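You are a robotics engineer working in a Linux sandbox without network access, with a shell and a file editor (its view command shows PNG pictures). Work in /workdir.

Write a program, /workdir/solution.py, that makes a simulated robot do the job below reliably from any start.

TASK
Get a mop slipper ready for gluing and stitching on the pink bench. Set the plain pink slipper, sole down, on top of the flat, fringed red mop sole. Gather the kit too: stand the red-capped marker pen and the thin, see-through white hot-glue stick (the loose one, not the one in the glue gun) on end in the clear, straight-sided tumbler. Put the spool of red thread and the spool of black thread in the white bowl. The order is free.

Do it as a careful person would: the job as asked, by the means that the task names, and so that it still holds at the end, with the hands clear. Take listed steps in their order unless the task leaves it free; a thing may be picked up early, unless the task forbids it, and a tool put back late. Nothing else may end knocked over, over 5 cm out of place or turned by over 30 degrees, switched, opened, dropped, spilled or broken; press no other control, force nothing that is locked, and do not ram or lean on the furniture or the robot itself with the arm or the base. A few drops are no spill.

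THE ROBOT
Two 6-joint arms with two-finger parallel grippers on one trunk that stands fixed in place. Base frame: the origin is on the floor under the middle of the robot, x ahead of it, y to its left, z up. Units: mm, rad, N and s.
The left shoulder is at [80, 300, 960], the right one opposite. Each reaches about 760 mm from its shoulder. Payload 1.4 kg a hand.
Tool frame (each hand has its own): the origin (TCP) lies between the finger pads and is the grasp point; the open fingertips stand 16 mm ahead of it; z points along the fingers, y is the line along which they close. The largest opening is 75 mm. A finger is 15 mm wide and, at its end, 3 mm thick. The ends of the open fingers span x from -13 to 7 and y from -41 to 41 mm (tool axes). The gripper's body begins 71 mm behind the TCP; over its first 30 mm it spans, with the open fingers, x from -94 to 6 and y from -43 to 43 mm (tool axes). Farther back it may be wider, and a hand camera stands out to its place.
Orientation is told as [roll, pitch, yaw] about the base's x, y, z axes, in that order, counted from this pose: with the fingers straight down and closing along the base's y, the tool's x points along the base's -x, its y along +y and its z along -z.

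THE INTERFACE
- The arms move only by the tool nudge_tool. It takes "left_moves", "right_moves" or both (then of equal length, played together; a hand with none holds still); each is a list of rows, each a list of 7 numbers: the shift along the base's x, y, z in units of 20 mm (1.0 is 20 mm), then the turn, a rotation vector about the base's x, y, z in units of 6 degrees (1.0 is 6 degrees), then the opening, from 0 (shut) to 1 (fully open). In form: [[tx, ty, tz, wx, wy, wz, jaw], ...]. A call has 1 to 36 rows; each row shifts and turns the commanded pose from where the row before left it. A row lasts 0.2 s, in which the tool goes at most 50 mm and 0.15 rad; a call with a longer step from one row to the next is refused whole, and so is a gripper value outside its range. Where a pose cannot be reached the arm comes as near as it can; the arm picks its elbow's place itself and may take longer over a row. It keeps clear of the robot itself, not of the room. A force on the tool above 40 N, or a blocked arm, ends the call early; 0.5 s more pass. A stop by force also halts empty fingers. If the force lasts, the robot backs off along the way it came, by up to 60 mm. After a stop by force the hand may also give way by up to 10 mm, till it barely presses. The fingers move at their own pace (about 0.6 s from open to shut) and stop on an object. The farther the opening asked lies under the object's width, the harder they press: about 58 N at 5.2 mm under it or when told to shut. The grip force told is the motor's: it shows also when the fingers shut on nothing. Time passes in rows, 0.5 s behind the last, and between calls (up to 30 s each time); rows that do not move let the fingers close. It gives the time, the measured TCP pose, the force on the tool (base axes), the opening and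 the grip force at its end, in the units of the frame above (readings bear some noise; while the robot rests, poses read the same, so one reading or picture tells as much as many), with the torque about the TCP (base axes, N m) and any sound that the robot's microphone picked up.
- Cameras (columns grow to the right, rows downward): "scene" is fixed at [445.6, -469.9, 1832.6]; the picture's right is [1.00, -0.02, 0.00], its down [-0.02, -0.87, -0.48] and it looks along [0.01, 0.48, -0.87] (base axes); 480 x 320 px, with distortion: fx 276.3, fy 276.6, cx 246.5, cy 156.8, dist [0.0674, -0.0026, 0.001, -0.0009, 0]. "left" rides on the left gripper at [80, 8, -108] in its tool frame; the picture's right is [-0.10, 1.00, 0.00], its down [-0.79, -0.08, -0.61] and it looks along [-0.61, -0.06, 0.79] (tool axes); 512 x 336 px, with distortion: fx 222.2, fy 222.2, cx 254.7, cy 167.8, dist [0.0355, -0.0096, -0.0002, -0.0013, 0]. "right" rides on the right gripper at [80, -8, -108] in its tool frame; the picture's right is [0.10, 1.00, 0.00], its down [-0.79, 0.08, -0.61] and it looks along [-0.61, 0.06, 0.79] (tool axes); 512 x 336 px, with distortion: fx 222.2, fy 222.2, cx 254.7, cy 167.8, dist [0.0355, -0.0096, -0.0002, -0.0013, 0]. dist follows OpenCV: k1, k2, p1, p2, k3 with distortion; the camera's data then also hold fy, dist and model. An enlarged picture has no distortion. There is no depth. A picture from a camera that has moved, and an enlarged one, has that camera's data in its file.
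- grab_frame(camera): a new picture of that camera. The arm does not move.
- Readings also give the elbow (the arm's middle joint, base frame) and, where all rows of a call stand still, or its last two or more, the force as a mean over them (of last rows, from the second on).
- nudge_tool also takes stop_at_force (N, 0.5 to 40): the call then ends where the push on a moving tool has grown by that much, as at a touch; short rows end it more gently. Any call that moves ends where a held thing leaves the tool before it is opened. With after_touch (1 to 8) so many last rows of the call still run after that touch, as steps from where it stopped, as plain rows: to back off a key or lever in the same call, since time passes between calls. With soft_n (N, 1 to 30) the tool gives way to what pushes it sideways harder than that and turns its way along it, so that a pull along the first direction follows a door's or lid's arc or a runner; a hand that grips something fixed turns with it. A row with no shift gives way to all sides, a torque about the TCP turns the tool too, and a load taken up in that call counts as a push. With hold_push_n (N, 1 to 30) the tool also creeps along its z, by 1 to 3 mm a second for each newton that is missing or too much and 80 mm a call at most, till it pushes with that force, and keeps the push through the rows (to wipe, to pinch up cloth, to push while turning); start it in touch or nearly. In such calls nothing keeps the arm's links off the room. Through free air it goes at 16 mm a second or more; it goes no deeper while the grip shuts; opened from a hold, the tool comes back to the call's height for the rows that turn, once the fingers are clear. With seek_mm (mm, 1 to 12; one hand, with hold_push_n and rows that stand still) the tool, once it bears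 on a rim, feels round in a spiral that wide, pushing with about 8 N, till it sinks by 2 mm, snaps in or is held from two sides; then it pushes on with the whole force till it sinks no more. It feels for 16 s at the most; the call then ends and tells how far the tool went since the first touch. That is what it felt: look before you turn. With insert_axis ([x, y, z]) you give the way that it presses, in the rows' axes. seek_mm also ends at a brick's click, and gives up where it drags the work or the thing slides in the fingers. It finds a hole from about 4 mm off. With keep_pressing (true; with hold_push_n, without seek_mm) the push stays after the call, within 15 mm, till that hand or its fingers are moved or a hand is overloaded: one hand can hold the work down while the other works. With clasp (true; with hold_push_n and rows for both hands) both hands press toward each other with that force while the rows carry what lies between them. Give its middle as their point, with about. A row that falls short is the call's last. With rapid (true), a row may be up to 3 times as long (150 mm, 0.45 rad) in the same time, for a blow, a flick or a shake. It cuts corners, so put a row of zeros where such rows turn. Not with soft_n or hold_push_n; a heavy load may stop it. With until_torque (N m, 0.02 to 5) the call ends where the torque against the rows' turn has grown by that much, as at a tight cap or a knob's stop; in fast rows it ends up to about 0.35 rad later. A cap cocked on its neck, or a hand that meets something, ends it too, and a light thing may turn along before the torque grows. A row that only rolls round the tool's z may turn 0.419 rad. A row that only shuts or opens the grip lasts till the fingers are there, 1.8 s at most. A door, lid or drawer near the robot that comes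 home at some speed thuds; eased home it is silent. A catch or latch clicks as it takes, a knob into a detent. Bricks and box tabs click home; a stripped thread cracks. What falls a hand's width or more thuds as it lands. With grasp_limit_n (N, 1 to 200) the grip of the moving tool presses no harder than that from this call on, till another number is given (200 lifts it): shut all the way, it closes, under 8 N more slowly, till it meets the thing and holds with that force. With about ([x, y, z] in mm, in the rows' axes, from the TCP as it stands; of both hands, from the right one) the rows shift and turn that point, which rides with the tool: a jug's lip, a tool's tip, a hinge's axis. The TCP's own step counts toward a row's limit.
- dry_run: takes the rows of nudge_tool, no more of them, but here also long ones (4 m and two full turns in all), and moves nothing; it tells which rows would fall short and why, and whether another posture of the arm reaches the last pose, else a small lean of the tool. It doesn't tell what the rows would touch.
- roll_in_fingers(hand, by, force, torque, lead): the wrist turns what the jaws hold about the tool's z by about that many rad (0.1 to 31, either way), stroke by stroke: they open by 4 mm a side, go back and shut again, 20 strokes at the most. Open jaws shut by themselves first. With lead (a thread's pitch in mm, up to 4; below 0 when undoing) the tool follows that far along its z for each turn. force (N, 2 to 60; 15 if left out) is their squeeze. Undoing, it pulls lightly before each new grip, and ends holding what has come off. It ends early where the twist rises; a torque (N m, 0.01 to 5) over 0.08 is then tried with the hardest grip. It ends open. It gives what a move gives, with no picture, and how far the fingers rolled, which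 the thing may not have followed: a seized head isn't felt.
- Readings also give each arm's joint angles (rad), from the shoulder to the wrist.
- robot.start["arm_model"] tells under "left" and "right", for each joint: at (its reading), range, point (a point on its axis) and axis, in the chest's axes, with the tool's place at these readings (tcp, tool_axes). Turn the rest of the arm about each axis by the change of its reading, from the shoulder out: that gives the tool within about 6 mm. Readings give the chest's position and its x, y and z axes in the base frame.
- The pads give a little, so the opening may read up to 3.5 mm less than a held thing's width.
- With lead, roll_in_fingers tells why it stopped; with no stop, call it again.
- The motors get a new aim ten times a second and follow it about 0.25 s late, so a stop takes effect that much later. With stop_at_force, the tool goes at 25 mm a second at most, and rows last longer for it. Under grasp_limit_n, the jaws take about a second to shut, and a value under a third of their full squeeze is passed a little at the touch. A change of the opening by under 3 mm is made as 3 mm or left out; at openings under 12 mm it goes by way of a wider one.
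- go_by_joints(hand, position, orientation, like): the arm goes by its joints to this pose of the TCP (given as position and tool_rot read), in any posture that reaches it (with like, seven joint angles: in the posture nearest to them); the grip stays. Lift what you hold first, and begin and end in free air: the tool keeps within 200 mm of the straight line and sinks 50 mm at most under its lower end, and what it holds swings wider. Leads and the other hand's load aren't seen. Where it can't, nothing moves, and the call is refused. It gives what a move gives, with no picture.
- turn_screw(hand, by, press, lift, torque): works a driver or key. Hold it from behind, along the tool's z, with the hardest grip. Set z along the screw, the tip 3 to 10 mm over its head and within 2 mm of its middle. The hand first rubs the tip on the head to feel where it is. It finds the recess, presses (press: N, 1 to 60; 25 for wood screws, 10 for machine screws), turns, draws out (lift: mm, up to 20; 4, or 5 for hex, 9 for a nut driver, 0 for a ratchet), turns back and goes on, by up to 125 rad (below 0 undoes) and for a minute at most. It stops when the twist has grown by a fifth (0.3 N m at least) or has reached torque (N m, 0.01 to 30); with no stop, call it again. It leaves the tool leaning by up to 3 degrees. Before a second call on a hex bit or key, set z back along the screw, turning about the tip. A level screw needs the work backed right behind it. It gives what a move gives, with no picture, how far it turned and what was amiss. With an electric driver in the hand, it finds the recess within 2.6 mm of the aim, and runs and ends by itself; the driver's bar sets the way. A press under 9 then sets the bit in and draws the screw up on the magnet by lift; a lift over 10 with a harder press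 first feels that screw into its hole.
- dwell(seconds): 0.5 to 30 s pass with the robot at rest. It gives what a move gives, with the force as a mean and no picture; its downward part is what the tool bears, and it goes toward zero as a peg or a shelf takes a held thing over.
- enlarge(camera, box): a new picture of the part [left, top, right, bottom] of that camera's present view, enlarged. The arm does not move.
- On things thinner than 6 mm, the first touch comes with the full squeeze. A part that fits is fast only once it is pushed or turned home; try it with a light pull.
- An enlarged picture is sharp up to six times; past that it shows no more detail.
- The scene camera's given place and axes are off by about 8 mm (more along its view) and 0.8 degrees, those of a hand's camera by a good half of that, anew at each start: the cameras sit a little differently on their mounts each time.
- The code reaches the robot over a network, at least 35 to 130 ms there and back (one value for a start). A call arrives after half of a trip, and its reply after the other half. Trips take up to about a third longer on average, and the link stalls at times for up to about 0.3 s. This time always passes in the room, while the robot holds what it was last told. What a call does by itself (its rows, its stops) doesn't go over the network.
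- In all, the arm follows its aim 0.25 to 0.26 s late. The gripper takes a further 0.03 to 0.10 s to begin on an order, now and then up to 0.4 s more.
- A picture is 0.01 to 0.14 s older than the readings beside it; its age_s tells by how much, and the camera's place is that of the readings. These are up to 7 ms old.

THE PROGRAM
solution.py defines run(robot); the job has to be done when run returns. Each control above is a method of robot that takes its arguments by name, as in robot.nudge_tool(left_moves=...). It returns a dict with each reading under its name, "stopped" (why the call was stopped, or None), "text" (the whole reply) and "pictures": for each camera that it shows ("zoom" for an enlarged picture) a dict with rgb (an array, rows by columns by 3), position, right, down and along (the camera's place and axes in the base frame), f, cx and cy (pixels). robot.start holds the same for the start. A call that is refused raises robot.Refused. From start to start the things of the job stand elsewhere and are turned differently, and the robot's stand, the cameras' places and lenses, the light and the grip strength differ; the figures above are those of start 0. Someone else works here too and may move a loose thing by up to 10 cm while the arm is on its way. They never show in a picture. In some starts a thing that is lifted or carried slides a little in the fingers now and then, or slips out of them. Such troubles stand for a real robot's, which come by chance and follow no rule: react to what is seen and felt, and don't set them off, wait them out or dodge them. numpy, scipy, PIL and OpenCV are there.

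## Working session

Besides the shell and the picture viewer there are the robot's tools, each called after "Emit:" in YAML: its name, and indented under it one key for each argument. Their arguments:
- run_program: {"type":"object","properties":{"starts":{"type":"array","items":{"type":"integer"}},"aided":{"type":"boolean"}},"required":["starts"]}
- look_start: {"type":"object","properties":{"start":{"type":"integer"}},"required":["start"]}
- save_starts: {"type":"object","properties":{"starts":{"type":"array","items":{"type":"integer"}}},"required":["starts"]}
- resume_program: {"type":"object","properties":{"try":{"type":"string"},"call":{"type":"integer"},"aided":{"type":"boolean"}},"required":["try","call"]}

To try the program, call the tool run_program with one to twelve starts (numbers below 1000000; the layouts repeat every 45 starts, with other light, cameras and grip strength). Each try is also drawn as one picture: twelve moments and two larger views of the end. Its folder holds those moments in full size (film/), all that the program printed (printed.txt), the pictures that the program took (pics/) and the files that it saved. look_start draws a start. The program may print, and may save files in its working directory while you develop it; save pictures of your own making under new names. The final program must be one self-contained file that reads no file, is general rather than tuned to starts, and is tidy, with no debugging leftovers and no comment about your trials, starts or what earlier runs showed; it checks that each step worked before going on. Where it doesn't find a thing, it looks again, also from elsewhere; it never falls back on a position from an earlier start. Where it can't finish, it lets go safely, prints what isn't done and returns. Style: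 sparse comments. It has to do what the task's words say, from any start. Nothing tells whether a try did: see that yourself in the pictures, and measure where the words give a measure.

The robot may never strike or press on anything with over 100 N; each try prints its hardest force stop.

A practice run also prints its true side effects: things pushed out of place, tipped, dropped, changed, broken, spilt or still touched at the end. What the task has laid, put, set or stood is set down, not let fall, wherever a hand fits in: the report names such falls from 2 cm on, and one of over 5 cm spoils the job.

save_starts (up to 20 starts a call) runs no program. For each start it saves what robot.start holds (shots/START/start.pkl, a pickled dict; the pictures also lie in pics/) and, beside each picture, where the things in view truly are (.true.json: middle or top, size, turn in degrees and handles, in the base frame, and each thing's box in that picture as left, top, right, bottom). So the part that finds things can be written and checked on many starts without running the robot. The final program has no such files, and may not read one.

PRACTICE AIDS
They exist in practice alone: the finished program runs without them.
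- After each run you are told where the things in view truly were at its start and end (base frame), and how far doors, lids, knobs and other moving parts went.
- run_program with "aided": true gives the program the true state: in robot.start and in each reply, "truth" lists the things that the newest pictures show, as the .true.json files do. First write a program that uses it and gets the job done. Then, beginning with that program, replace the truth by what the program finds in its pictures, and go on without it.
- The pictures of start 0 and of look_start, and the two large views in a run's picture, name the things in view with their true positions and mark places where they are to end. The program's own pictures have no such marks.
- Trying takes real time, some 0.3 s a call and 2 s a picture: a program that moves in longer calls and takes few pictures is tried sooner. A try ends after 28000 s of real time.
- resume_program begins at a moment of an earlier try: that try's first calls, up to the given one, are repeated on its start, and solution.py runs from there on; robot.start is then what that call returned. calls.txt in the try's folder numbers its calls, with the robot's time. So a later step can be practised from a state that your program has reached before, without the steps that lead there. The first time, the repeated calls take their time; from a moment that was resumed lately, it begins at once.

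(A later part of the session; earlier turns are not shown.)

View /workdir/runs/040_start5044/film.png

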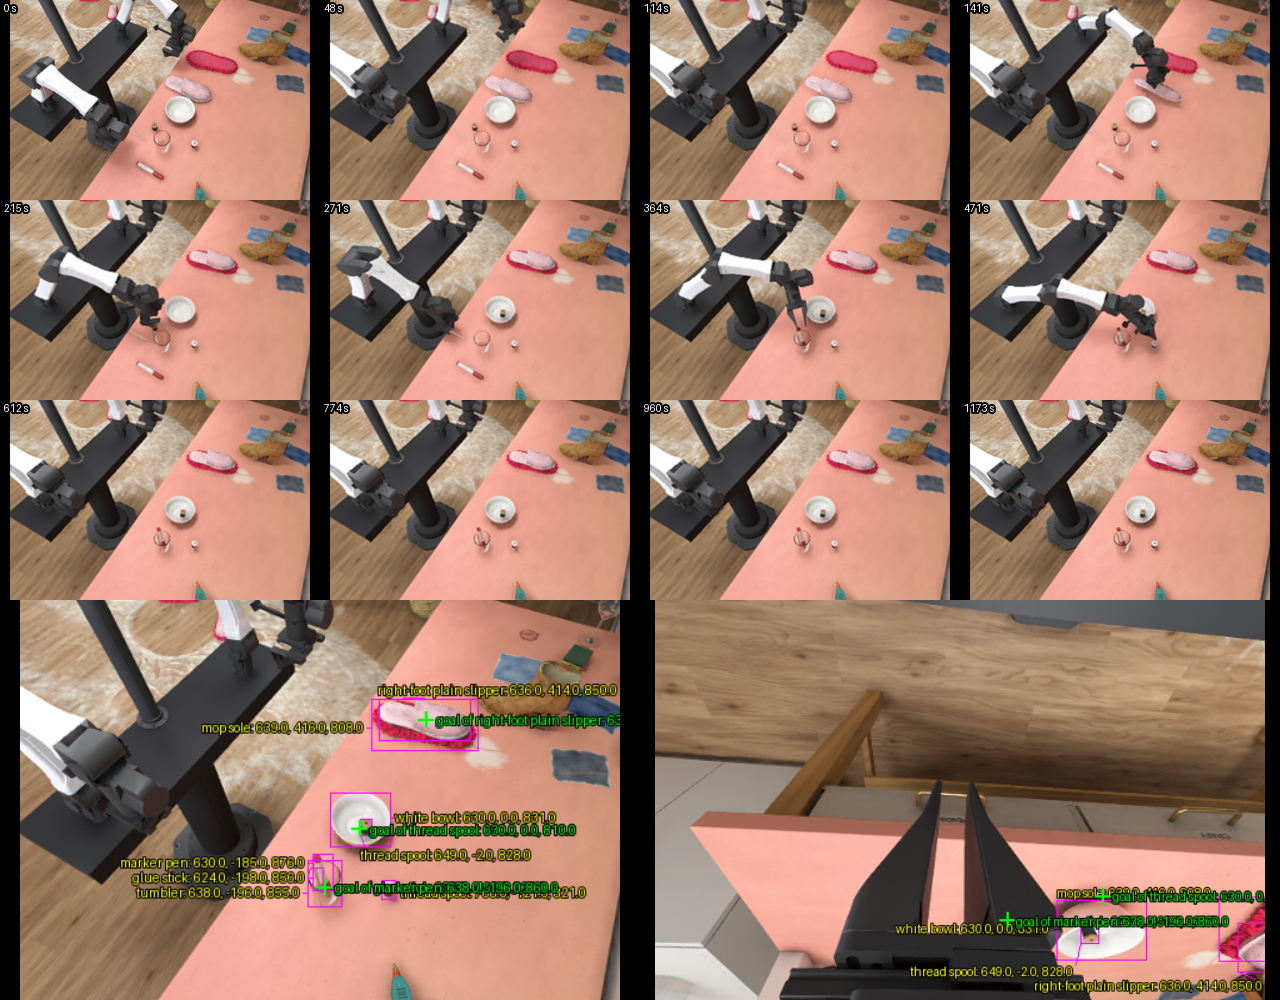

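View /workdir/runs/040_start5083/film.png

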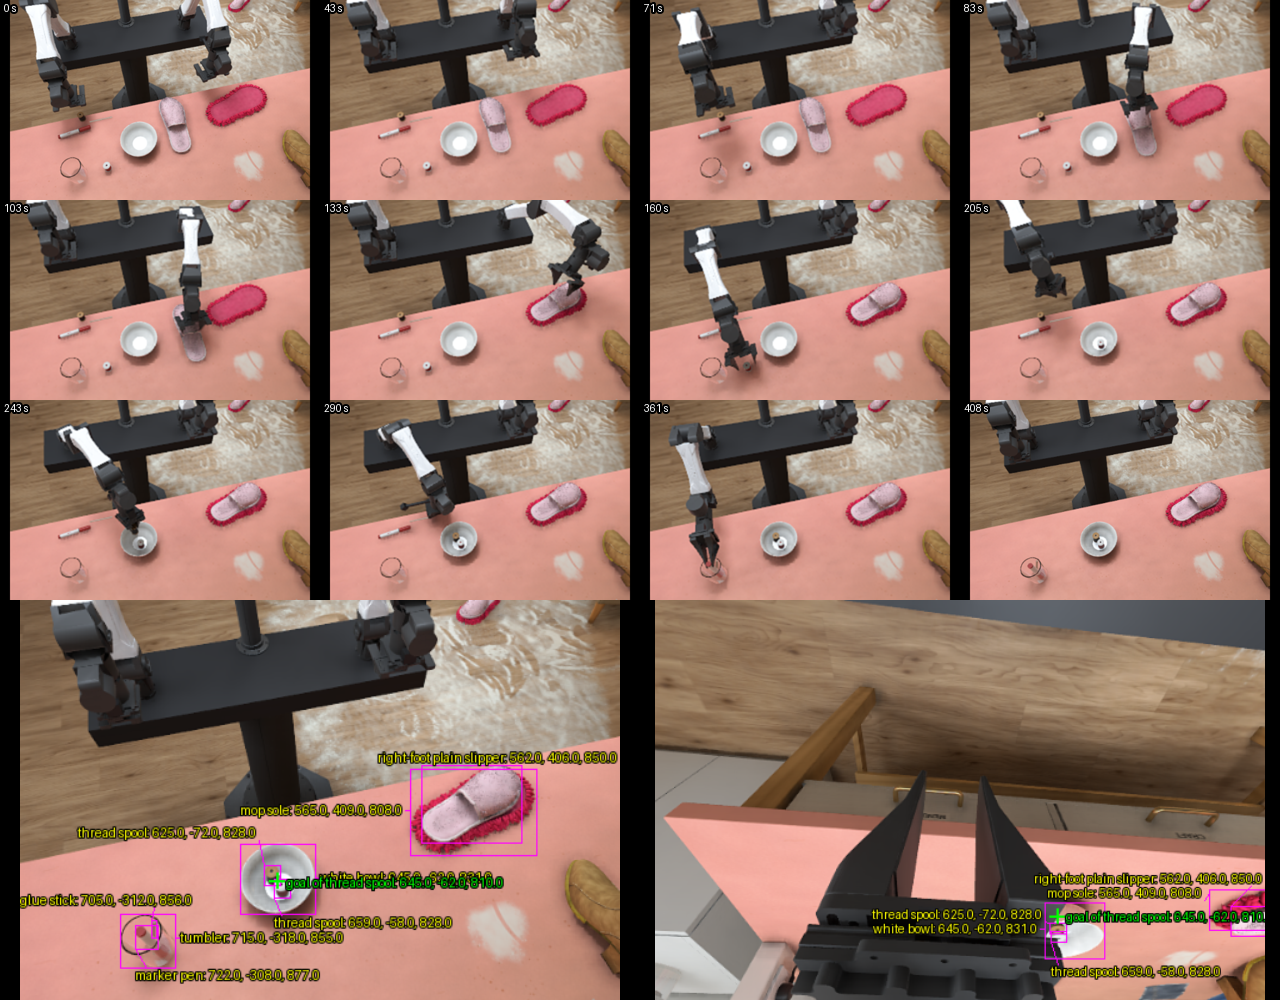

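```bash
cd /workdir && wc -l src/*.py && sed -n 1,420p src/e_job.py
```

```text
  153 src/a_geom.py
  185 src/b_shapes.py
  519 src/c_vision.py
  442 src/d_arm.py
  373 src/e_job.py
 1672 total
# ---------------------------------------------------------------- the job

class Job:
    # Vantage points of the right hand (x, y, z, pitch, roll); the left hand's are mirrored.
    VANTAGES = [(400, -250, 995, 14, 0), (480, -170, 990, 27, 30), (490, -360, 990, 27, -35), (515, -250, 995, 14, 0)]
    FURTHER = [(450, -200, 1090, 25, 0), (480, -60, 990, 30, -20), (560, -250, 1000, 40, 60), (480, -450, 990, 30, 10),
               (330, -250, 990, 5, 0)]
    ENTRY = {'bowl': 66, 'tumbler': 115, 'mop sole': 80}

    def __init__(self, robot):
        self.robot = robot
        self.world = Map(robot.start)
        self.planner = Planner(self.world)
        self.arms = {hand: Arm(robot, hand, self.world) for hand in SIDE}
        self.items = [self.world.things[name] for name in GOALS]
        self.plain = {}

    def goal(self, thing):
        return self.world.things[GOALS[thing.name]]

    # ---- looking

    def view(self, camera, reply):
        view = View(next(iter(reply['pictures'].values())), camera)
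        if camera in SIDE:
            view.joints = self.arms[camera].q
        view.pose = self.world.eye(view, self.world.x)
        for arm in self.arms.values():
            if arm.held and camera in (arm.hand, 'scene'):
                view.paint(view.robot, apply(arm.tool @ arm.grip, arm.held.shape.cloud), 5, 254)
            if camera == arm.hand:
                for points, _ in gripper_parts(arm.gap)[:3]:
                    view.paint(view.robot, apply(arm.tool, points), 3, 255)
            elif camera == 'scene':
                for points, padding in gripper_parts(arm.gap):
                    view.paint(view.robot, apply(arm.tool, points), padding + 4, 255)
                joints = skeleton(arm.hand, arm.q)
                view.paint(view.robot, joints[:2], 55, 255)
                view.paint(view.robot, joints[1:], 55, 255)
                view.paint(view.robot, joints[2] - [[0], [75]] * jacobian(arm.hand, arm.q)[3:, 4], 45, 255)
        if camera not in self.plain:
            uv = view.project(grid(np.arange(520, 850, 15), np.arange(-450, 500, 15), (BENCH,)).T)
            uv = uv[view.inside(uv)]
            self.plain[camera] = np.median(view.sample(view.rgb, uv[view.sample(view.robot, uv) == 0]), 0)
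        view.plain = self.plain[camera]
        return view

    def snap(self, camera):
        return self.view(camera, self.robot.grab_frame(camera=camera))

    def zoom(self, point, width, height=35):
        """The scene camera's enlarged view round a point over the bench."""
        wide = View(self.robot.start['pictures']['scene'], 'scene')
        wide.pose = self.world.eye(wide, self.world.x)
        point = np.r_[point[:2], BENCH + height]
        half = max(40, width / 2 * wide.scale(point)) * np.array([1, 2 / 3])
        middle = np.clip(wide.project(point[None])[0], half, wide.size - half)
        return self.view('scene', self.robot.enlarge(camera='scene', box=np.r_[middle - half, middle + half].tolist()))

    def close_up(self, thing):
        return self.zoom(self.world.x[thing.slot], 640 if isinstance(thing.shape, Convex) else 480,
                         110 if thing.name == 'tumbler' else 35)

    def overview(self):
        return [self.zoom(np.array(p), 640) for p in product((540, 740), (-380, -120, 140, 410))]

    def locate(self, thing, views):
        """Searches round a thing's last sure place, and all over the bench if there is none or that has failed."""
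        choosy = thing.searches < 2 or thing.stowed is not None
        within = 280 if choosy and thing.confirmed else np.inf
        support, shape, place = self.world.search(thing, views, within, thing.phantoms if choosy else ())
        if support > thing.proof:
            self.world.put(thing, shape, place, 8)
            self.world.tie(thing, views[0])

    def review(self, views, *targets):
        """Takes pictures into the map and follows up things that have left their place.

        Gives the things that it has lost track of, each with the share of its place that was in view.
        """
        seen = [self.world.fuse(view) for view in views]
        astray = {}
        for thing in self.world.known():
            support, share = np.array([s.get(thing, (0, 0)) for s in seen]).T
            support, share = support @ share / max(share.sum(), 1e-6), share.sum()
            enough = .15 if share < .35 else .93 if thing in targets else min(.3 if targets else .5, thing.proof)
            if share < .15 or support > enough:
                continue
            better, shape, place = self.world.search(thing, views, 140 if support < .7 else 25)
            if better > max(thing.proof, support + .03):
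                self.world.put(thing, shape, place, 6)
                for view in views:
                    self.world.fuse(view)
            elif support < min(.3, thing.proof / 2):
                astray[thing] = share
        return astray

    def take_stock(self, views, *targets):
        for thing, share in self.review(views, *targets).items():
            if share > .6:
                self.world.lose(thing)

    def look_around(self):
        views = self.overview()
        self.take_stock(views)
        for thing in self.world.things.values():
            if not thing.known and not thing.done and all(thing is not arm.held for arm in self.arms.values()):
                self.locate(thing, views)

    def vantage(self, arm, x, y, z, pitch, roll):
        point = np.array([x, -y * SIDE[arm.hand], z], float)
        T = pose(point, pointing(bearing(arm.hand, point), rad(pitch), -rad(roll) * SIDE[arm.hand]))
        self.travel(arm, T)
        return self.snap(arm.hand)

    def survey(self):
        for arm in self.arms.values():
            if arm.tool[2, 3] < BENCH + 120:
                arm.go(shifted(arm.tool, [-60, 0, 80]), 30)
            self.park(arm)
        self.snap('scene')
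        views = self.overview()
        # What is found first sets the camera's scale right, which brings out the rest.
        for _ in range(2):
            missing = [t for t in self.world.things.values() if not t.known]
            for thing in missing:
                self.locate(thing, views)
            for view in views if missing else ():
                self.world.fuse(view)
        for arm in self.arms.values():
            views = [self.vantage(arm, *v) for v in self.VANTAGES]
            self.world.fuse_fingertips(views, arm.gap)
            self.take_stock(views)
            for thing in self.world.things.values():
                if not thing.known:
                    self.locate(thing, views)
            self.park(arm)
        self.world.find_front(self.snap('scene'))

    def find(self, thing):
        """Looks for a thing with the arms out of the way, and then from each hand."""
        thing.searches += 1
        self.look_around()
        for arm in sorted(self.arms.values(), key=lambda a: -SIDE[a.hand] * self.world.x[thing.slot][1]):
            for vantage in self.VANTAGES + self.FURTHER:
                if thing.known or thing.done:
                    break
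                view = self.vantage(arm, *vantage)
                self.review([view])
                self.locate(thing, [view])
                thing.done = thing in self.items and self.world.in_place(thing, view)
            self.park(arm)
        if thing.stowed is not None and not thing.done:
            self.check(thing)

    def check(self, thing):
        """Sees whether a thing is where it belongs, or else where it is."""
        if not thing.known and thing.stowed is None:
            self.look_around()
        goal = self.goal(thing)
        views = [self.close_up(goal)]
        if thing.known and norm((self.world.x[thing.slot] - self.world.x[goal.slot])[:2]) > 60:
            views.append(self.close_up(thing))
        self.take_stock(views, thing, goal)
        thing.done = self.world.in_place(thing, views[0], expected=thing.done or thing.searches > 0)

    # ---- handling

    def travel(self, arm, T):
        arm.follow(self.planner.route(arm, T))

    def park(self, arm):
        T = pose((235, 300 * SIDE[arm.hand], 975), pointing(0, 0))
        if norm(arm.tool[:3, 3] - T[:3, 3]) > 40:
            self.travel(arm, T)

    def rise(self, arm, height, pace=12):
        arm.go(self.planner.raised(arm.hand, arm.tool, height), pace)

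    def look(self, arm, target):
        """Brings the target's place and a held pen's grip up to date."""
        views = [self.close_up(target)]
        if target.name != 'tumbler':
            views.insert(0, self.snap(arm.hand))
        for thing in self.review(views, target):
            # A doubt that a look from afar has once cleared up is put down to glare or a hidden view.
            if not thing.doubted and norm(self.world.x[thing.slot][:2] - arm.tool[:2, 3]) < 250:
                thing.doubted = True
                raise Setback(f'the {thing.name} is not where it was')
        if target.name == 'tumbler' and arm.tool[2, 3] > BENCH + 190:
            support, grip = self.world.in_hand(arm.held, arm.tool, arm.grip, views[0])
            if support > .5:
                arm.grip = grip

    def last_look(self, arm, target, move):
        """The planned pose, corrected by a look from close by."""
        before = self.world.place(target)
        self.look(arm, target)
        after = self.world.place(target)
        if norm(after[:3, 3] - before[:3, 3]) > 10 or (after[:3, 0] @ before[:3, 0] < .98):
            raise Setback(f'the {target.name} has moved')
        return after @ inv(before) @ move.pose

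    def approach(self, arm, target, plan, height):
        """Hovers over the planned pose until a fresh look at the target agrees with the plan."""
        move = None
        for attempt in range(5):
            self.planner.favoured = move and move.pose
            move = plan()
            self.planner.favoured = None
            if move is None:
                raise Setback(f'no way to reach the {target.name}')
            hover = self.planner.raised(arm.hand, shifted(move.pose, height * (move.entry - Z)), height)
            twist = twist_between(arm.tool, hover)
            if not arm.held and arm.jaw != move.gap:
                arm.set_jaw(move.gap)
            if attempt and norm(twist[:3]) < 30 and norm(twist[3:]) < .25:
                arm.go(hover, within=2)
                return move
            self.travel(arm, hover)
            self.look(arm, target)
        raise Setback(f'the {target.name} does not keep its place')

    def take(self, arm, thing, aside):
        move = self.approach(arm, thing, lambda: self.planner.taking(arm.hand, thing, aside), 70)
        above = thing.shape.cloud[:, 2].max() + BENCH + 6 - apply(move.pose, 16 * Z)[0, 2]
        arm.go(self.planner.raised(arm.hand, move.pose, above), within=2)
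        T = self.last_look(arm, thing, move)
        arm.go(self.planner.raised(arm.hand, T, above), within=1.2)
        if thing.name == 'glue stick':
            arm.go(shifted(T, -4 * Z), 6, touching=True)
        else:
            arm.go(T, 7, within=2, touching=True)
        grip, width = seated(thing.shape, inv(T) @ self.world.place(thing))
        self.world.loosen(thing, 8)
        arm.shut()
        if not (width / 2 < arm.gap < width + 3.5 if isinstance(thing.shape, Lathe) else arm.gap > 15):
            if not thing.confirmed:
                self.world.lose(thing)
            raise Setback(f'the fingers missed the {thing.name}')
        arm.held, arm.grip = thing, shifted(grip, (inv(arm.tool) @ T)[:3, 3] * [1, 0, 1])
        thing.known, thing.stowed = False, None
        thing.witnesses.add('fingers')

    def set_down(self, arm, thing, aside):
        def plan():
            return self.planner.setting(arm.hand, thing, arm.grip, aside)

        goal = self.goal(thing)
        if aside:
            move = plan()
            if move is None:
                raise Setback(f'no room for the {thing.name}')
            self.travel(arm, self.planner.raised(arm.hand, move.pose, 45))
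        elif goal.known:
            move = self.approach(arm, goal, plan, self.ENTRY[goal.name])
        else:
            raise Setback(f'the {goal.name} is not to be seen')
        arm.go(shifted(move.pose, 12 * move.entry), 12, within=1.5)
        T = move.pose if aside else self.last_look(arm, goal, move)
        try:
            arm.go(T, 3, touching=True)
        except Setback:
            if not arm.held or norm(arm.tool[:3, 3] - T[:3, 3]) > 18:
                raise
        self.let_go(arm, move.gap, None if aside else goal)

    def let_go(self, arm, gap, goal=None):
        thing, place, arm.held = arm.held, arm.tool @ arm.grip, None
        if goal is None:
            self.world.put(thing, thing.shape if thing.shape.lying else SHAPES[thing.name][0], place, 8)
        elif goal.name == 'mop sole':
            self.world.put(thing, SHAPES[thing.name][1], place, 8)
        else:
            thing.stowed = shifted(place, -self.world.place(goal)[:3, 3])
        arm.set_jaw(gap)
        self.rise(arm, 65)

    def deliver(self, arm, thing, aside):
        self.take(arm, thing, aside)
        taken, lifted = arm.tool, self.planner.raised(arm.hand, arm.tool, 45)
        for attempt in range(4):
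            try:
                if norm(arm.tool[:3, 3] - taken[:3, 3]) < 30:
                    arm.go(lifted, 10)
                else:
                    self.rise(arm, max(20, lifted[2, 3] + 160 * (GOALS[thing.name] == 'tumbler') + 30 - arm.tool[2, 3]))
                    self.travel(arm, lifted)
                    self.look_around()
                return self.set_down(arm, thing, aside or attempt == 3)
            except Setback:
                if not arm.held:
                    raise
        self.travel(arm, lifted)

    def draw(self, arm, thing):
        move = self.approach(arm, thing, lambda: self.planner.drawing(arm.hand, thing), 50)
        arm.go(shifted(move.pose, 18 * move.entry), within=2)
        T = self.last_look(arm, thing, move)
        stations = [arm.tool, shifted(T, 3 * Z), shifted(T, -8 * Z), shifted(T, move.haul - 8 * Z)]
        self.world.x[thing.slot][:2] += move.haul[:2]
        self.world.loosen(thing, 20)
        arm.follow(np.vstack([arm.line(A, B, 4) for A, B in zip(stations, stations[1:])]), touching=True)
        self.rise(arm, 45)

    def withdraw(self, arm):
        """Lets go where the hand is, if it is down among the things, and parks."""
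        for _ in range(3):
            try:
                if arm.held:
                    low = apply(arm.tool @ arm.grip, arm.held.shape.cloud)[:, 2].min()
                    arm.go(shifted(arm.tool, (BENCH - low) * Z), 7, touching=True)
                    self.let_go(arm, arm.opening)
                if arm.jaw == 0:
                    arm.set_jaw(arm.opening if arm.gap > 2 else 14)
                if arm.tool[2, 3] < BENCH + 80:
                    self.rise(arm, 50)
                return self.park(arm)
            except (Setback, self.robot.Refused):
                continue

    def step(self):
        """Sees to one thing. False when nothing more can be done."""
        pending = [t for t in self.items if not t.done and t.tries < 7]
        wanted = [t for t in self.world.things.values() if t in pending or (pending and t not in self.items)]
        for thing in wanted:
            if not thing.known and not thing.done and not thing.searches:
                self.find(thing)
        choice = self.planner.choose([t for t in pending if t.known and self.goal(t).known])
        if choice is None:
            missing = [t for t in wanted if not t.known and not t.done and t.searches < 2]
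            for thing in missing[:1]:
                self.find(thing)
            return bool(missing)
        hand, thing, means = choice
        arm = self.arms[hand]
        thing.tries += .5 if means == 'draw' else 1
        with suppress(Setback):
            if means == 'draw':
                self.draw(arm, thing)
            else:
                self.deliver(arm, thing, means == 'aside')
        self.withdraw(arm)
        self.check(thing)
        return True

    def still_holds(self):
        """Looks once more at all that was done."""
        done = [t for t in self.items if t.done]
        for thing in done:
            self.check(thing)
        return all(t.done for t in done)

    def work(self):
        surveyed = False
        for _ in range(40):
            try:
                if not surveyed:
                    self.survey()
                    surveyed = True
                if not self.step() and self.still_holds():
                    break
            except (Setback, self.robot.Refused):
                for arm in self.arms.values():
                    self.withdraw(arm)


def run(robot):
    job = Job(robot)
    job.work()
    for thing in job.items:
        if not thing.done:
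            print(f'Not done: the {thing.name} is not in its place ({GOALS[thing.name]}).')
```

```bash
cd /workdir && sed -n 421,900p src/e_job.py
```

```text
(no output)
```

```bash
cd /workdir && cat src/d_arm.py
```

```text
# ---------------------------------------------------------------- moving

class Setback(Exception):
    """A step did not go as planned."""


class Arm:
    """Moves the fingers to true poses, allowing for the joints' friction and play."""
    FRICTION = rad([.19, .52, .42, .36, .3, .28])
    PLAY = rad([.14, .05, .05, .05, .05, .05])
    WIDEST = 75.0

    def __init__(self, robot, hand, world):
        self.robot, self.hand, self.world = robot, hand, world
        self.reading = self.aim = self.q = ik(hand, read_pose(robot.start, hand))[0]
        self.gap = robot.start[hand + '_finger_gap']
        self.jaw = self.opening = self.WIDEST   # the gap asked for, and the one before the last grip
        self.held = self.grip = None    # the thing in the fingers, and its pose in the tool's axes

    @property
    def tool(self):
        return self.world.tool(self.hand, self.q)

    def send(self, twists, **options):
        """Plays shifts and turns of the commanded pose, each in as few rows as it takes."""
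        splits = np.ceil(np.maximum(norm(twists[:, :3], axis=1) / 48, norm(twists[:, 3:], axis=1) / .145) + 1e-9)
        rows = np.repeat(twists / splits[:, None], splits.astype(int), 0) / np.repeat([20, rad(6)], 3)
        for part in np.array_split(rows, -(-len(rows) // 36)):
            moves = np.c_[part, np.full(len(part), self.jaw / self.WIDEST)].tolist()
            reply = self.robot.nudge_tool(**{self.hand + '_moves': moves}, **options)
            self.reading = ik(self.hand, read_pose(reply, self.hand))[0]
            self.q = np.clip(self.q, self.reading - self.PLAY, self.reading + self.PLAY)
            self.gap = reply[self.hand + '_finger_gap']
            lost = self.held and (self.gap < 2.5 or 'left the tool' in str(reply['stopped']))
            if lost:
                self.world.x[self.held.slot][:2] = self.tool[:2, 3]
                self.held = None
            if reply['stopped']:
                self.aim = self.reading
            if reply['stopped'] or lost:
                raise Setback(reply['stopped'] or 'the fingers are empty')

    def follow(self, path, touching=False):
        """Plays a list of joint vectors, one a row."""
        lead, last, aims = self.aim - self.q, self.q, [self.aim]
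        full = self.FRICTION + self.PLAY
        for q in path:
            lead = np.clip(lead + 4 * (q - last), np.minimum(lead, -full), np.maximum(lead, full))
            aims.append(q + lead)
            last = q
        poses = fk(self.hand, np.array(aims))
        self.aim = aims[-1]
        self.send(np.array([twist_between(a, b) for a, b in zip(poses, poses[1:])] + [np.zeros(6)]))
        lag = twist_between(poses[-1], fk(self.hand, self.reading))
        if norm(lag[:3]) > 35 or norm(lag[3:]) > rad(6):
            self.send(np.tile(lag / 5, (5, 1)))
            self.aim = self.reading
            raise Setback('something is in the way')
        if not touching:
            # Near full stretch, a millimetre of reach is degrees at the elbow.
            slack = 1.8 * self.FRICTION + np.array([0, .5, 1, .55, 0, 0]) * .012 / max(np.sin(self.reading[2]), .15)
            self.aim = np.clip(self.aim, self.reading - slack, self.reading + slack)

    @staticmethod
    def timing(A, B, pace):
        twist = twist_between(A, B)
        rows = int(1.5 * max(norm(twist[:3]), 330 * norm(twist[3:])) / pace) + 1
        t = np.arange(1, rows + 1)[:, None] / rows
        return t * t * (3 - 2 * t), twist

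    def line(self, A, B, pace):
        share, twist = self.timing(A, B, pace)
        return self.world.joints(self.hand, twisted(A, share * twist))[0]

    def swing(self, A, B, pace):
        a, b = self.world.joints(self.hand, np.array([A, B]))[0]
        return a + self.timing(A, B, pace)[0] * (b - a)

    def go(self, T, pace=14, within=0, touching=False):
        """Goes straight to a pose, and corrects until `within` so many mm; in free air, height matters less."""
        for _ in range(1 if not within else 3 if touching else 4):
            self.follow(self.line(self.tool, T, pace), touching)
            if norm((self.tool[:3, 3] - T[:3, 3]) * [1, 1, .7 if touching else .35]) < within:
                break

    def set_jaw(self, gap, **options):
        self.jaw = min(gap, self.WIDEST)
        self.send(np.zeros((2, 6)), **options)

    def shut(self):
        """Grips, and waits for the fingers to come to rest on what gives way."""
        self.opening = self.jaw
        for _ in range(5):
            before = self.gap
            self.set_jaw(0, grasp_limit_n=30)
            if before - self.gap < 1.5 and self.gap < self.opening - 5:
                break


# ---------------------------------------------------------------- planning

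Move = namedtuple('Move', 'cost pose entry gap haul', defaults=[None])


def gripper_distance(points, gap):
    x, y, z = points[..., 0], np.abs(points[..., 1]), points[..., 2]
    back, out = 16 - z, y - gap / 2
    finger = np.maximum.reduce([-back, back - 88, x - 7, .83 * (-7 - .66 * back - x), -out,
                                .95 * (out - 3 - .31 * back)])
    body = np.maximum.reduce([x - 8, -94 - x, y - 48, z + 58, -101 - z])
    wrist = np.sqrt((x + 43) ** 2 + y * y + (z - np.clip(z, -260, -100)) ** 2) - 38
    off_rod = np.maximum(y - 6, 0) ** 2 + (z + 110) ** 2
    rod = np.sqrt((x - np.clip(x, 0, 80)) ** 2 + off_rod) - 7
    camera = np.sqrt((x - 80) ** 2 + off_rod) - 20
    return np.minimum.reduce([finger, body, wrist, rod, camera])


def gripper_floor(poses, gap):
    """Height above the bench of the gripper's lowest point, the fingertips apart."""
    return np.min([apply(poses, points[points[:, 2] < 0])[..., 2].min(-1) - padding
                   for points, padding in gripper_parts(gap)], 0) - BENCH


def clearance(poses, gap, obstacles):
    clear = gripper_floor(poses, gap) + 3
    if len(poses) and len(obstacles):
        middle = poses[:, :3, 3].mean(0)
        near = np.float32(obstacles[norm(obstacles - middle, axis=1) < 230 + np.ptp(poses[:, :3, 3], axis=0).max()])
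        for k in range(0, len(poses) if len(near) else 0, 100):
            local = apply(np.float32(inv(poses[k:k + 100])), near)
            clear[k:k + 100] = np.minimum(clear[k:k + 100], gripper_distance(local, gap).min(1))
    return clear


def shortfall(value, wanted, scale, least):
    """A cost that grows as a margin falls under what is wanted, and is infinite under the least."""
    return np.where(value < least, np.inf, (np.maximum(wanted - value, 0) / scale) ** 2)


def seated(shape, grip):
    """The grip once the pads have squared a round thing up, and the thing's width between them."""
    if not isinstance(shape, Lathe):
        return grip, Arm.WIDEST
    _, _, axis, middle = (grip @ shape.frame)[:3].T
    endwise = abs(axis[1]) > .7
    squared = about(grip, middle, aligned(axis, unit(axis * (Y if endwise else X + Z))))
    return shifted(squared, -middle[1] * Y), 2 * (shape.half if endwise else shape.radius)


def bearing(hand, point):
    return np.arctan2(*(point - base(hand))[1::-1])


class Planner:
    """Chooses poses of the fingers that the arm can reach with the gripper clear of everything."""
    UNGRASPABLE = 25

    def __init__(self, world):
        self.world = world
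        self.favoured = None    # the pose that a plan under way keeps to, unless another is clearly better

    def obstacles(self, but=()):
        clouds = [apply(self.world.place(t), t.shape.cloud) for t in self.world.known(but)]
        return np.vstack(clouds + [self.world.contents(t) for t in self.world.known(but)] + [np.zeros((0, 3))])

    def strain(self, hand, poses):
        q, spare = ik(hand, poses)
        near = (spare > 0) & (joint_margin(q) > -.25)
        q, spare = self.world.joints(hand, poses[near], 1)
        cost = np.full(len(poses), np.inf)
        # The wrist's motor dips when the hand leans inward.
        cost[near] = (shortfall(spare, 14, 9, .3) + shortfall(joint_margin(q), .15, .1, .015)
                      + shortfall(np.pi - q[:, 1:4].sum(1), 0, .2, -9))
        return cost

    def raised(self, hand, T, height):
        """The pose above T, leant outward as far as the arm needs to get there."""
        T = shifted(T, height * Z)
        lean = rad(np.arange(0, 70, 2))
        poses = about(T, T[:3, 3], turn(turn(Z, bearing(hand, T[:3, 3])) @ -Y, lean))
        return poses[np.argmin(np.minimum(self.strain(hand, poses), 1e3) + 25 * lean)]

    def ranked(self, hand, poses, cost, gaps, obstacles, count=1, way=Z, lifts=(0, 22, 50)):
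        """The cheapest poses that can be reached, and left along `way`, with the gripper clear."""
        cost = cost + self.strain(hand, poses)
        if self.favoured is not None:
            change = inv(self.favoured) @ poses
            apart = norm(change[:, :3, 3], axis=1) / 50 + 6 * norm(rotvec(change[:, :3, :3]), axis=1)
            cost = cost + np.minimum(apart, 3)
        way = np.broadcast_to(way, (len(poses), 3))
        order = np.argsort(cost)[:np.isfinite(cost).sum()]
        moves = []
        for part in np.array_split(order, len(order) // 150 + 1):
            if not len(part) or (len(moves) >= count and moves[count - 1][0] < cost[part[0]]):
                break
            for gap in gaps:
                k, clear = part, np.full(len(part), np.inf)
                for lift in lifts:
                    clear = np.minimum(clear, clearance(shifted(poses[k], lift * way[k]), gap, obstacles))
                    k, clear = k[clear > .5], clear[clear > .5]
                tight = shortfall(clear, 12, 3.5, 0) + shortfall(clear, 4, 1, 0)
                moves += [(c, i, gap) for c, i in zip(cost[k] + tight, k)]
            moves.sort()
        return [Move(c, poses[i], way[i], gap) for c, i, gap in moves[:count]]

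    @staticmethod
    def spool_grasps(hand, shape, place):
        """Across the thread; a lying spool also across one flange, or from end to end."""
        swing, pitch, roll, height, depth, end = grid(
            rad(np.r_[-120:-30:15, -30:31:10, 45:121:15]), rad(np.r_[-12:48:6, 48:78:3]),
            rad([0, -16, 16, -30, 30, -40, 40, -60, 60, -90, 90]), (14, 18) if shape.lying else (28, 36), (4, 9),
            (0, -18, 18) if shape.lying else (0,))
        R = pointing(bearing(hand, place[:3, 3]) + swing, pitch, roll)
        poses = pose(apply(place, np.c_[end, 0 * end, height]) - depth[:, None] * R[:, :, 2], R)
        tilt = np.arcsin(np.abs(R[:, 2, 1]))
        cost = (.5 * swing ** 2 + (pitch - .35) ** 2 + .6 * roll ** 2 + shortfall(-tilt, 0, .25, -.68)
                + (height - height.min()) / 27 + ((depth - 4) / 3.5) ** 2
                + shortfall(height + (16 - depth) * R[:, 2, 2] - 34 * np.sin(tilt), 10 - 3 * shape.lying, 3, 4))
        if shape.lying:
            along = np.arcsin(np.minimum(np.abs(R[:, :, 1] @ place[:3, 0]), 1))
            askew = np.where(end == 0, np.minimum(along, np.pi / 2 - along), along)
            cost = cost + shortfall(-askew, 0, .14, -.4) + np.abs(end) / 3
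        return poses[cost < np.inf], cost[cost < np.inf], (64 + 6 * shape.lying, 48)

    @staticmethod
    def cross_grasps(shape, place, ends):
        """Across a long thing, with the hand leaning along it."""
        if isinstance(shape, Convex):
            # The slipper has upright sides only at the back of its vamp.
            middle, tips, gaps = shape.rest + 40, shape.rest + 33, (Arm.WIDEST,)
            ends, tilts, skews = (-14, -3), (0, -6, 6), (0, -8, 8)
        else:
            middle, tips, gaps = shape.radius, max(0, .45 * (shape.radius - 4)), 2 * shape.radius + np.array([28, 15])
            tilts, skews = np.array([0, -.5, .5, -1, 1]) * min(1.7 * shape.radius, 14), (0,)
        flip, pitch, tilt, skew, end = grid((0, np.pi), rad(np.arange(-36, 62, 4)), rad(tilts), rad(skews), ends)
        R = turn(X, tilt) @ pointing(flip + skew, pitch)
        anchor = np.c_[7 * np.clip(pitch / rad(30), -1, 1), 0 * pitch, 16 + 0 * pitch]
        height = tips + 7 * np.abs(np.sin(pitch)) - anchor[:, 0] * np.sin(pitch) + 8 * np.abs(tilt)
        point = np.c_[end, (middle - height) * np.tan(tilt), height]
        poses = pose(point - (R @ anchor[..., None])[..., 0], R)
        cost = 1.5 * pitch ** 2 + 1.5 * (tilt / np.max(rad(tilts))) ** 2 + 200 * skew ** 2
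        if isinstance(shape, Convex):
            own = gripper_distance(apply(inv(poses), shape.cloud), 400).min(1)
            cost = cost + shortfall(own, 8, 4, -3) + (end - ends[0]) / 3
        return place @ poses, cost, gaps

    def grasps(self, hand, thing, count, ends=(0,), shift=0):
        """Ways to take a thing; a pen is taken at one of `ends`, in mm from its middle."""
        shape, place = thing.shape, shifted(self.world.place(thing), shift)
        obstacles = self.obstacles([thing])
        if isinstance(shape, Lathe):
            obstacles = np.vstack([obstacles, apply(place, shape.cloud)])
        spool = GOALS[thing.name] == 'bowl'
        ways = self.spool_grasps(hand, shape, place) if spool else self.cross_grasps(shape, place, ends)
        return self.ranked(hand, *ways, obstacles, count)

    def into_tumbler(self, hand, thing, grip):
        shape, tumbler = thing.shape, self.world.things['tumbler']
        centre, (floor, rim) = self.world.place(tumbler)[:3, 3], tumbler.shape.profile[1:]
        axis = grip[:3, 0]
        middle = apply(grip, shape.radius * Z)[0]
        axis = axis * np.sign(axis @ middle)
        foot = middle + shape.half * axis
        facing = bearing(hand, centre)
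        lean, toward, spin = np.c_[grid((0,), (0,), rad(np.arange(0, 360, 12))),
                                   grid(rad([7, 14, 20]), rad(np.arange(0, 360, 45)), rad(np.arange(0, 360, 12)))]
        up = turn(Z, facing + toward) @ turn(Y, lean) @ Z
        R = aligned(Z, up) @ turn(Z, spin) @ aligned(axis, -Z)
        # The first pen keeps to one side, and the second to where there is most room.
        sides = (turn(Z, facing + rad(np.arange(0, 360, 20))) @ -Y)[:, :2]
        inside = self.world.contents(tumbler)
        side = sides[cKDTree(inside[:, :2]).query(centre[:2] + 14 * sides)[0].argmax() if len(inside) else 0]
        poses, costs, ways = [], [], []
        for offset, drop in product((9, 4, 0), (1, 7, 13, 18, 28, 38)):
            run = (rim[1] - floor[1] - drop) * up[:, :2] / up[:, 2:]
            low = offset * side - run / 2
            room = np.minimum(floor[0] - norm(low, axis=1), rim[0] - 2 - norm(low + run, axis=1)) - shape.radius
            point = centre + np.c_[low, floor[1] + drop + shape.radius * np.sin(lean)]
            poses.append(pose(point - R @ foot, R))
            costs.append(shortfall(room, 12, 3.5, 3) + 8 * lean ** 2 + (drop / 20) ** 3 + (9 - offset) / 9)
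            ways.append(up)
        poses, costs, ways = map(np.concatenate, (poses, costs, ways))
        costs = costs + self.strain(hand, shifted(poses, (rim[1] + 15) * ways))
        return self.ranked(hand, poses, costs, (2 * shape.radius + 13,), self.obstacles([thing]), 1, ways, (0, 30))

    def into_bowl(self, hand, thing, grip):
        bowl = self.world.things['bowl']
        centre = self.world.place(bowl)[:3, 3]
        facing = bearing(hand, centre)
        swing, pitch, roll, toward, out = grid(rad([-90, -65, -40, -20, 0, 20, 40, 65, 90]), rad(np.arange(0, 78, 5.5)),
                                               rad([0, -22, 22, -44, 44]), rad(np.arange(0, 360, 45)), (17, 28, 40))
        R = pointing(facing + swing, pitch, roll)
        cloud = apply(grip, thing.shape.cloud[::5])
        spot = out[:, None] * (turn(Z, facing + toward) @ X)
        body = (cloud - cloud.mean(0)) @ np.swapaxes(R, 1, 2) + spot[:, None]
        spot[:, 2] = (np.interp(norm(body[..., :2], axis=2), *bowl.shape.profile.T) - body[..., 2]).max(1)
        poses = pose(centre + spot - R @ cloud.mean(0), R)
        tilt = np.arccos(np.minimum(np.abs((R @ grip[:3, :3] @ thing.shape.frame[:3, 2])[:, 2]), 1))
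        cost = .3 * swing ** 2 + roll ** 2 + np.minimum(30 * tilt ** 2, 2) + tilt + ((out - 17) / 12) ** 2
        inside = self.world.contents(bowl)
        if len(inside):
            apart = cKDTree(inside[:, :2]).query((centre + spot)[:, :2])[0] - thing.shape.radius
            cost = cost + shortfall(apart, 5, 3, -99)
        else:
            cost = cost + .5 * (1 - np.cos(toward))
        drops = np.array([-2, 5, 11, 18, 32])
        poses = shifted(poses, drops[:, None, None] * Z).reshape(-1, 4, 4)
        cost = (cost + ((drops[:, None] + 2) / 8) ** 2).ravel()
        return self.ranked(hand, poses, cost, (seated(thing.shape, grip)[1] + 10,), self.obstacles([thing]))

    def onto_mop(self, hand, thing, grip):
        place = self.world.place(self.world.things['mop sole'])
        flip, skew, tilt, pull = grid((0, np.pi), rad([0, -3, 3, -6, 6, -10, 10]), rad(np.arange(0, 19, 2)),
                                      (0, 6, 13, 21))
        facing = turn(Z, bearing(hand, place[:3, 3]))
        R = turn(facing @ -Y, tilt) @ place[:3, :3] @ turn(Z, flip + skew)
        lowest = (R @ slab(SLIPPER_OUTLINE, (thing.shape.rest,)).T)[:, 2].min(1)
        point = place[:3, 3] - pull[:, None] * (facing @ X) + (MOP_TOP + 7 - lowest)[:, None] * Z
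        cost = 2 * (flip > 0) + (skew / rad(4)) ** 2 + (tilt / rad(4)) ** 2 + (pull / 5) ** 2
        return self.ranked(hand, pose(point, R) @ inv(grip), cost, (Arm.WIDEST,), self.obstacles([thing]))

    def onto_bench(self, hand, thing, grip):
        """Sets a held thing on a free part of the bench where it is easy to take again."""
        x, y, yaw = grid(self.world.front + np.arange(0, 220, 25), np.arange(-450, 460, 25), rad(np.arange(0, 360, 20)))
        places = pose(np.c_[x, y, BENCH + 1 - thing.shape.rest + 0 * x], turn(Z, yaw))
        points = apply(places, thing.shape.cloud[::len(thing.shape.cloud) // 25])[..., :2]
        obstacles = self.obstacles([thing])
        room = cKDTree(obstacles[:, :2]).query(points)[0].min(1)
        goal = self.world.things[GOALS[thing.name]]
        out = places[:, :2, 3] - base('left' if self.world.x[goal.slot][1] > 0 else 'right')[:2]
        askew = np.sin(yaw - np.arctan2(out[:, 1], out[:, 0])) * (len(thing.shape.yaws) > 1)
        cost = (shortfall(room, 70, 18, 15) + shortfall(points[..., 0].min(1) - self.world.front, 15, 15, -25)
                + shortfall(-norm(out, axis=1), -540, 50, -9e3) + 4 * askew ** 2
                + norm(places[:, :2, 3] - self.world.x[thing.slot][:2], axis=1) / 150)
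        gap = min(seated(thing.shape, grip)[1] + 15, Arm.WIDEST)
        return self.ranked(hand, places @ inv(grip), cost, (gap,), obstacles)

    def setting(self, hand, thing, grip, aside):
        """The best way to set a held thing in its place (or aside), or None."""
        way = {'bowl': self.into_bowl, 'tumbler': self.into_tumbler, 'mop sole': self.onto_mop}[GOALS[thing.name]]
        return next(iter((self.onto_bench if aside else way)(hand, thing, grip)), None)

    def taking(self, hand, thing, aside):
        """The grasp that is best for both taking a thing and setting it in its place (or aside), or None."""
        if GOALS[thing.name] == 'tumbler':
            end = thing.shape.half - 1.4 * thing.shape.radius - 4
            grasps = [g for share in ((-1, -.5, 0, .5, 1) if aside else (-1, 1))
                      for g in self.grasps(hand, thing, 2 if aside else 14, (share * end,))]
        else:
            grasps = self.grasps(hand, thing, 3 if aside or GOALS[thing.name] == 'bowl' else 40)
        best = None
        for grasp in sorted(grasps, key=lambda g: g.cost):
            if best and grasp.cost >= best.cost:
                break
            grip, _ = seated(thing.shape, inv(grasp.pose) @ self.world.place(thing))
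            setting = self.setting(hand, thing, grip, aside)
            if setting and (not best or grasp.cost + setting.cost < best.cost):
                best = grasp._replace(cost=grasp.cost + setting.cost)
        return best

    def hardship(self, thing, shift):
        """The cost of either hand's best grasp on a shifted thing; out of reach, it grows with the distance."""
        far = min(norm((self.world.place(thing)[:3, 3] + shift - base(hand))[:2]) for hand in SIDE)
        costs = [g.cost for hand in SIDE for g in self.grasps(hand, thing, 1, shift=shift)]
        return min(costs + [self.UNGRASPABLE + max(far - 700, 0) / 4])

    def drawing(self, hand, thing):
        """How to draw a thing, by the shut fingers on its top, to where it is easier to take; or None."""
        obstacles, place = self.obstacles([thing]), self.world.place(thing)
        cloud = apply(place, thing.shape.cloud)
        top = cloud[cloud[:, 2] > cloud[:, 2].max() - 1.5].mean(0)
        facing, far = bearing(hand, top), norm((top - base(hand))[:2]) > 740
        outward = turn(Z, facing) @ X
        top = top - 10 * thing.shape.lying * (place[:3, 0] @ outward) * place[:3, 0]
        swing, pitch, roll, beyond = grid(rad(np.r_[-60:-20:10, -20:21:5, 30:61:10]), rad(np.r_[24:60:6, 60:79:3]),
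                                          rad(np.arange(-104, 105, 13)), (8, 4, 0, -4, -7))
        R = pointing(facing + swing, pitch, roll)
        poses = pose(top + beyond[:, None] * outward - 3 * Z - 16 * R[:, :, 2], R)
        # The tips have to touch before the fingers' thicker backs do, or the thing tips and slips away.
        backs = R[:, 2] @ np.array([(7, 25, -81), (7, -25, -81), (-59, 9, -81), (-59, -9, -81)]).T
        cost = (swing ** 2 + ((8 - beyond) / 3) ** 2 + shortfall(backs.min(1), 8, 3, -9)
                + self.strain(hand, shifted(poses, -6 * Z)))
        entry = Z - .4 * far * outward
        found = self.ranked(hand, poses, cost, (0,), obstacles, 60, entry)
        now, moves = self.hardship(thing, 0) if found else 0, []
        # Drawn sideways, a thing may topple and roll, which at the edge of reach would lose it.
        veers = rad([-30, -15, 0, 15, 30] if far else np.arange(-120, 121, 30))
        for veer, length in product(veers, (50, 80)) if now > 6 else ():
            heading = turn(Z, veer) @ -outward
            swept = cloud[::4] + np.linspace(20, length + 15, 4)[:, None, None] * heading
            room = cKDTree(obstacles[:, :2]).query(swept[..., :2])[0].min() if len(obstacles) else np.inf
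            # What is drawn falls behind the fingers.
            then = self.hardship(thing, .8 * length * heading) if room > 5 else np.inf
            if then < now - 4 or now >= then >= self.UNGRASPABLE:
                cost = (np.array([m.cost for m in found]) + then + length / 25 + shortfall(room, 25, 10, 0)
                        + shortfall(np.cos(veer), 1, .5, -1))
                behind = 9 * (not thing.shape.lying) * np.sin(veer) * np.cross(Z, outward)
                ends = shifted(np.array([m.pose for m in found]), behind + length * heading)
                moves += [Move(m.cost, shifted(m.pose, -length * heading), entry, 0, length * heading)
                          for m in self.ranked(hand, ends, cost, (0,), obstacles, 1, -heading, (0, length / 2, length))]
        return min(moves, key=lambda m: m.cost, default=None)

    def choose(self, things):
        """The next (hand, thing, means): the first easy one, else the least hard; None if nothing can be done."""
        options = []
        for (means, bias), thing in product((('direct', 0), ('aside', 14), ('draw', 10)), things):
            bias += (4 + bias / 4) * thing.tries + 30 * (means == 'draw' and thing.shape.lying)
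            # The marker comes last, as it stands out of the tumbler.
            bias += 30 * (thing.name == 'marker' and len(things) > 1)
            for hand in sorted(SIDE, key=lambda h: -SIDE[h] * self.world.x[thing.slot][1]):
                if options and min(o[0] for o in options) < max(bias, 8):
                    break
                move = self.drawing(hand, thing) if means == 'draw' else self.taking(hand, thing, means == 'aside')
                if move:
                    options.append((move.cost + bias, hand, thing, means))
        return min(options, key=lambda o: o[0])[1:] if options else None

    def route(self, arm, goal):
        """Joint path to a pose: up, across above everything, and down."""
        obstacles = self.obstacles()
        best = None
        for height in np.arange(0, 180, 20):
            level = max(arm.tool[2, 3], goal[2, 3]) + height
            A, B = (self.raised(arm.hand, T, level - T[2, 3]) if level > T[2, 3] + 5 else T for T in (arm.tool, goal))
            poses = self.world.tool(arm.hand, arm.swing(A, B, 20))
            clear = clearance(poses, arm.gap, obstacles)
            if arm.held:
                # What is held may pivot between the pads on the way.
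                cloud = apply(pose(R=turn(Y, rad([-32, -16, 0, 16, 32]))) @ arm.grip, arm.held.shape.cloud[::3])
                load = apply(poses, cloud.reshape(-1, 3))
                clear = np.minimum(clear, load[..., 2].min(1) - BENCH)
                if len(obstacles):
                    clear = np.minimum(clear, cKDTree(obstacles).query(load, distance_upper_bound=40)[0].min(1) - 4)
            away = np.minimum(*(norm(poses[:, :3, 3] - T[:3, 3], axis=1) for T in (arm.tool, goal)))
            margin = (clear - np.minimum(3 + .3 * away, 16 if arm.held else 28)).min()
            if best is None or margin > best[0] + 1:
                best = (margin, np.vstack([arm.line(arm.tool, A, 22), arm.swing(A, B, 36), arm.line(B, goal, 22)]))
            if margin > 0:
                break
        return best[1]
```

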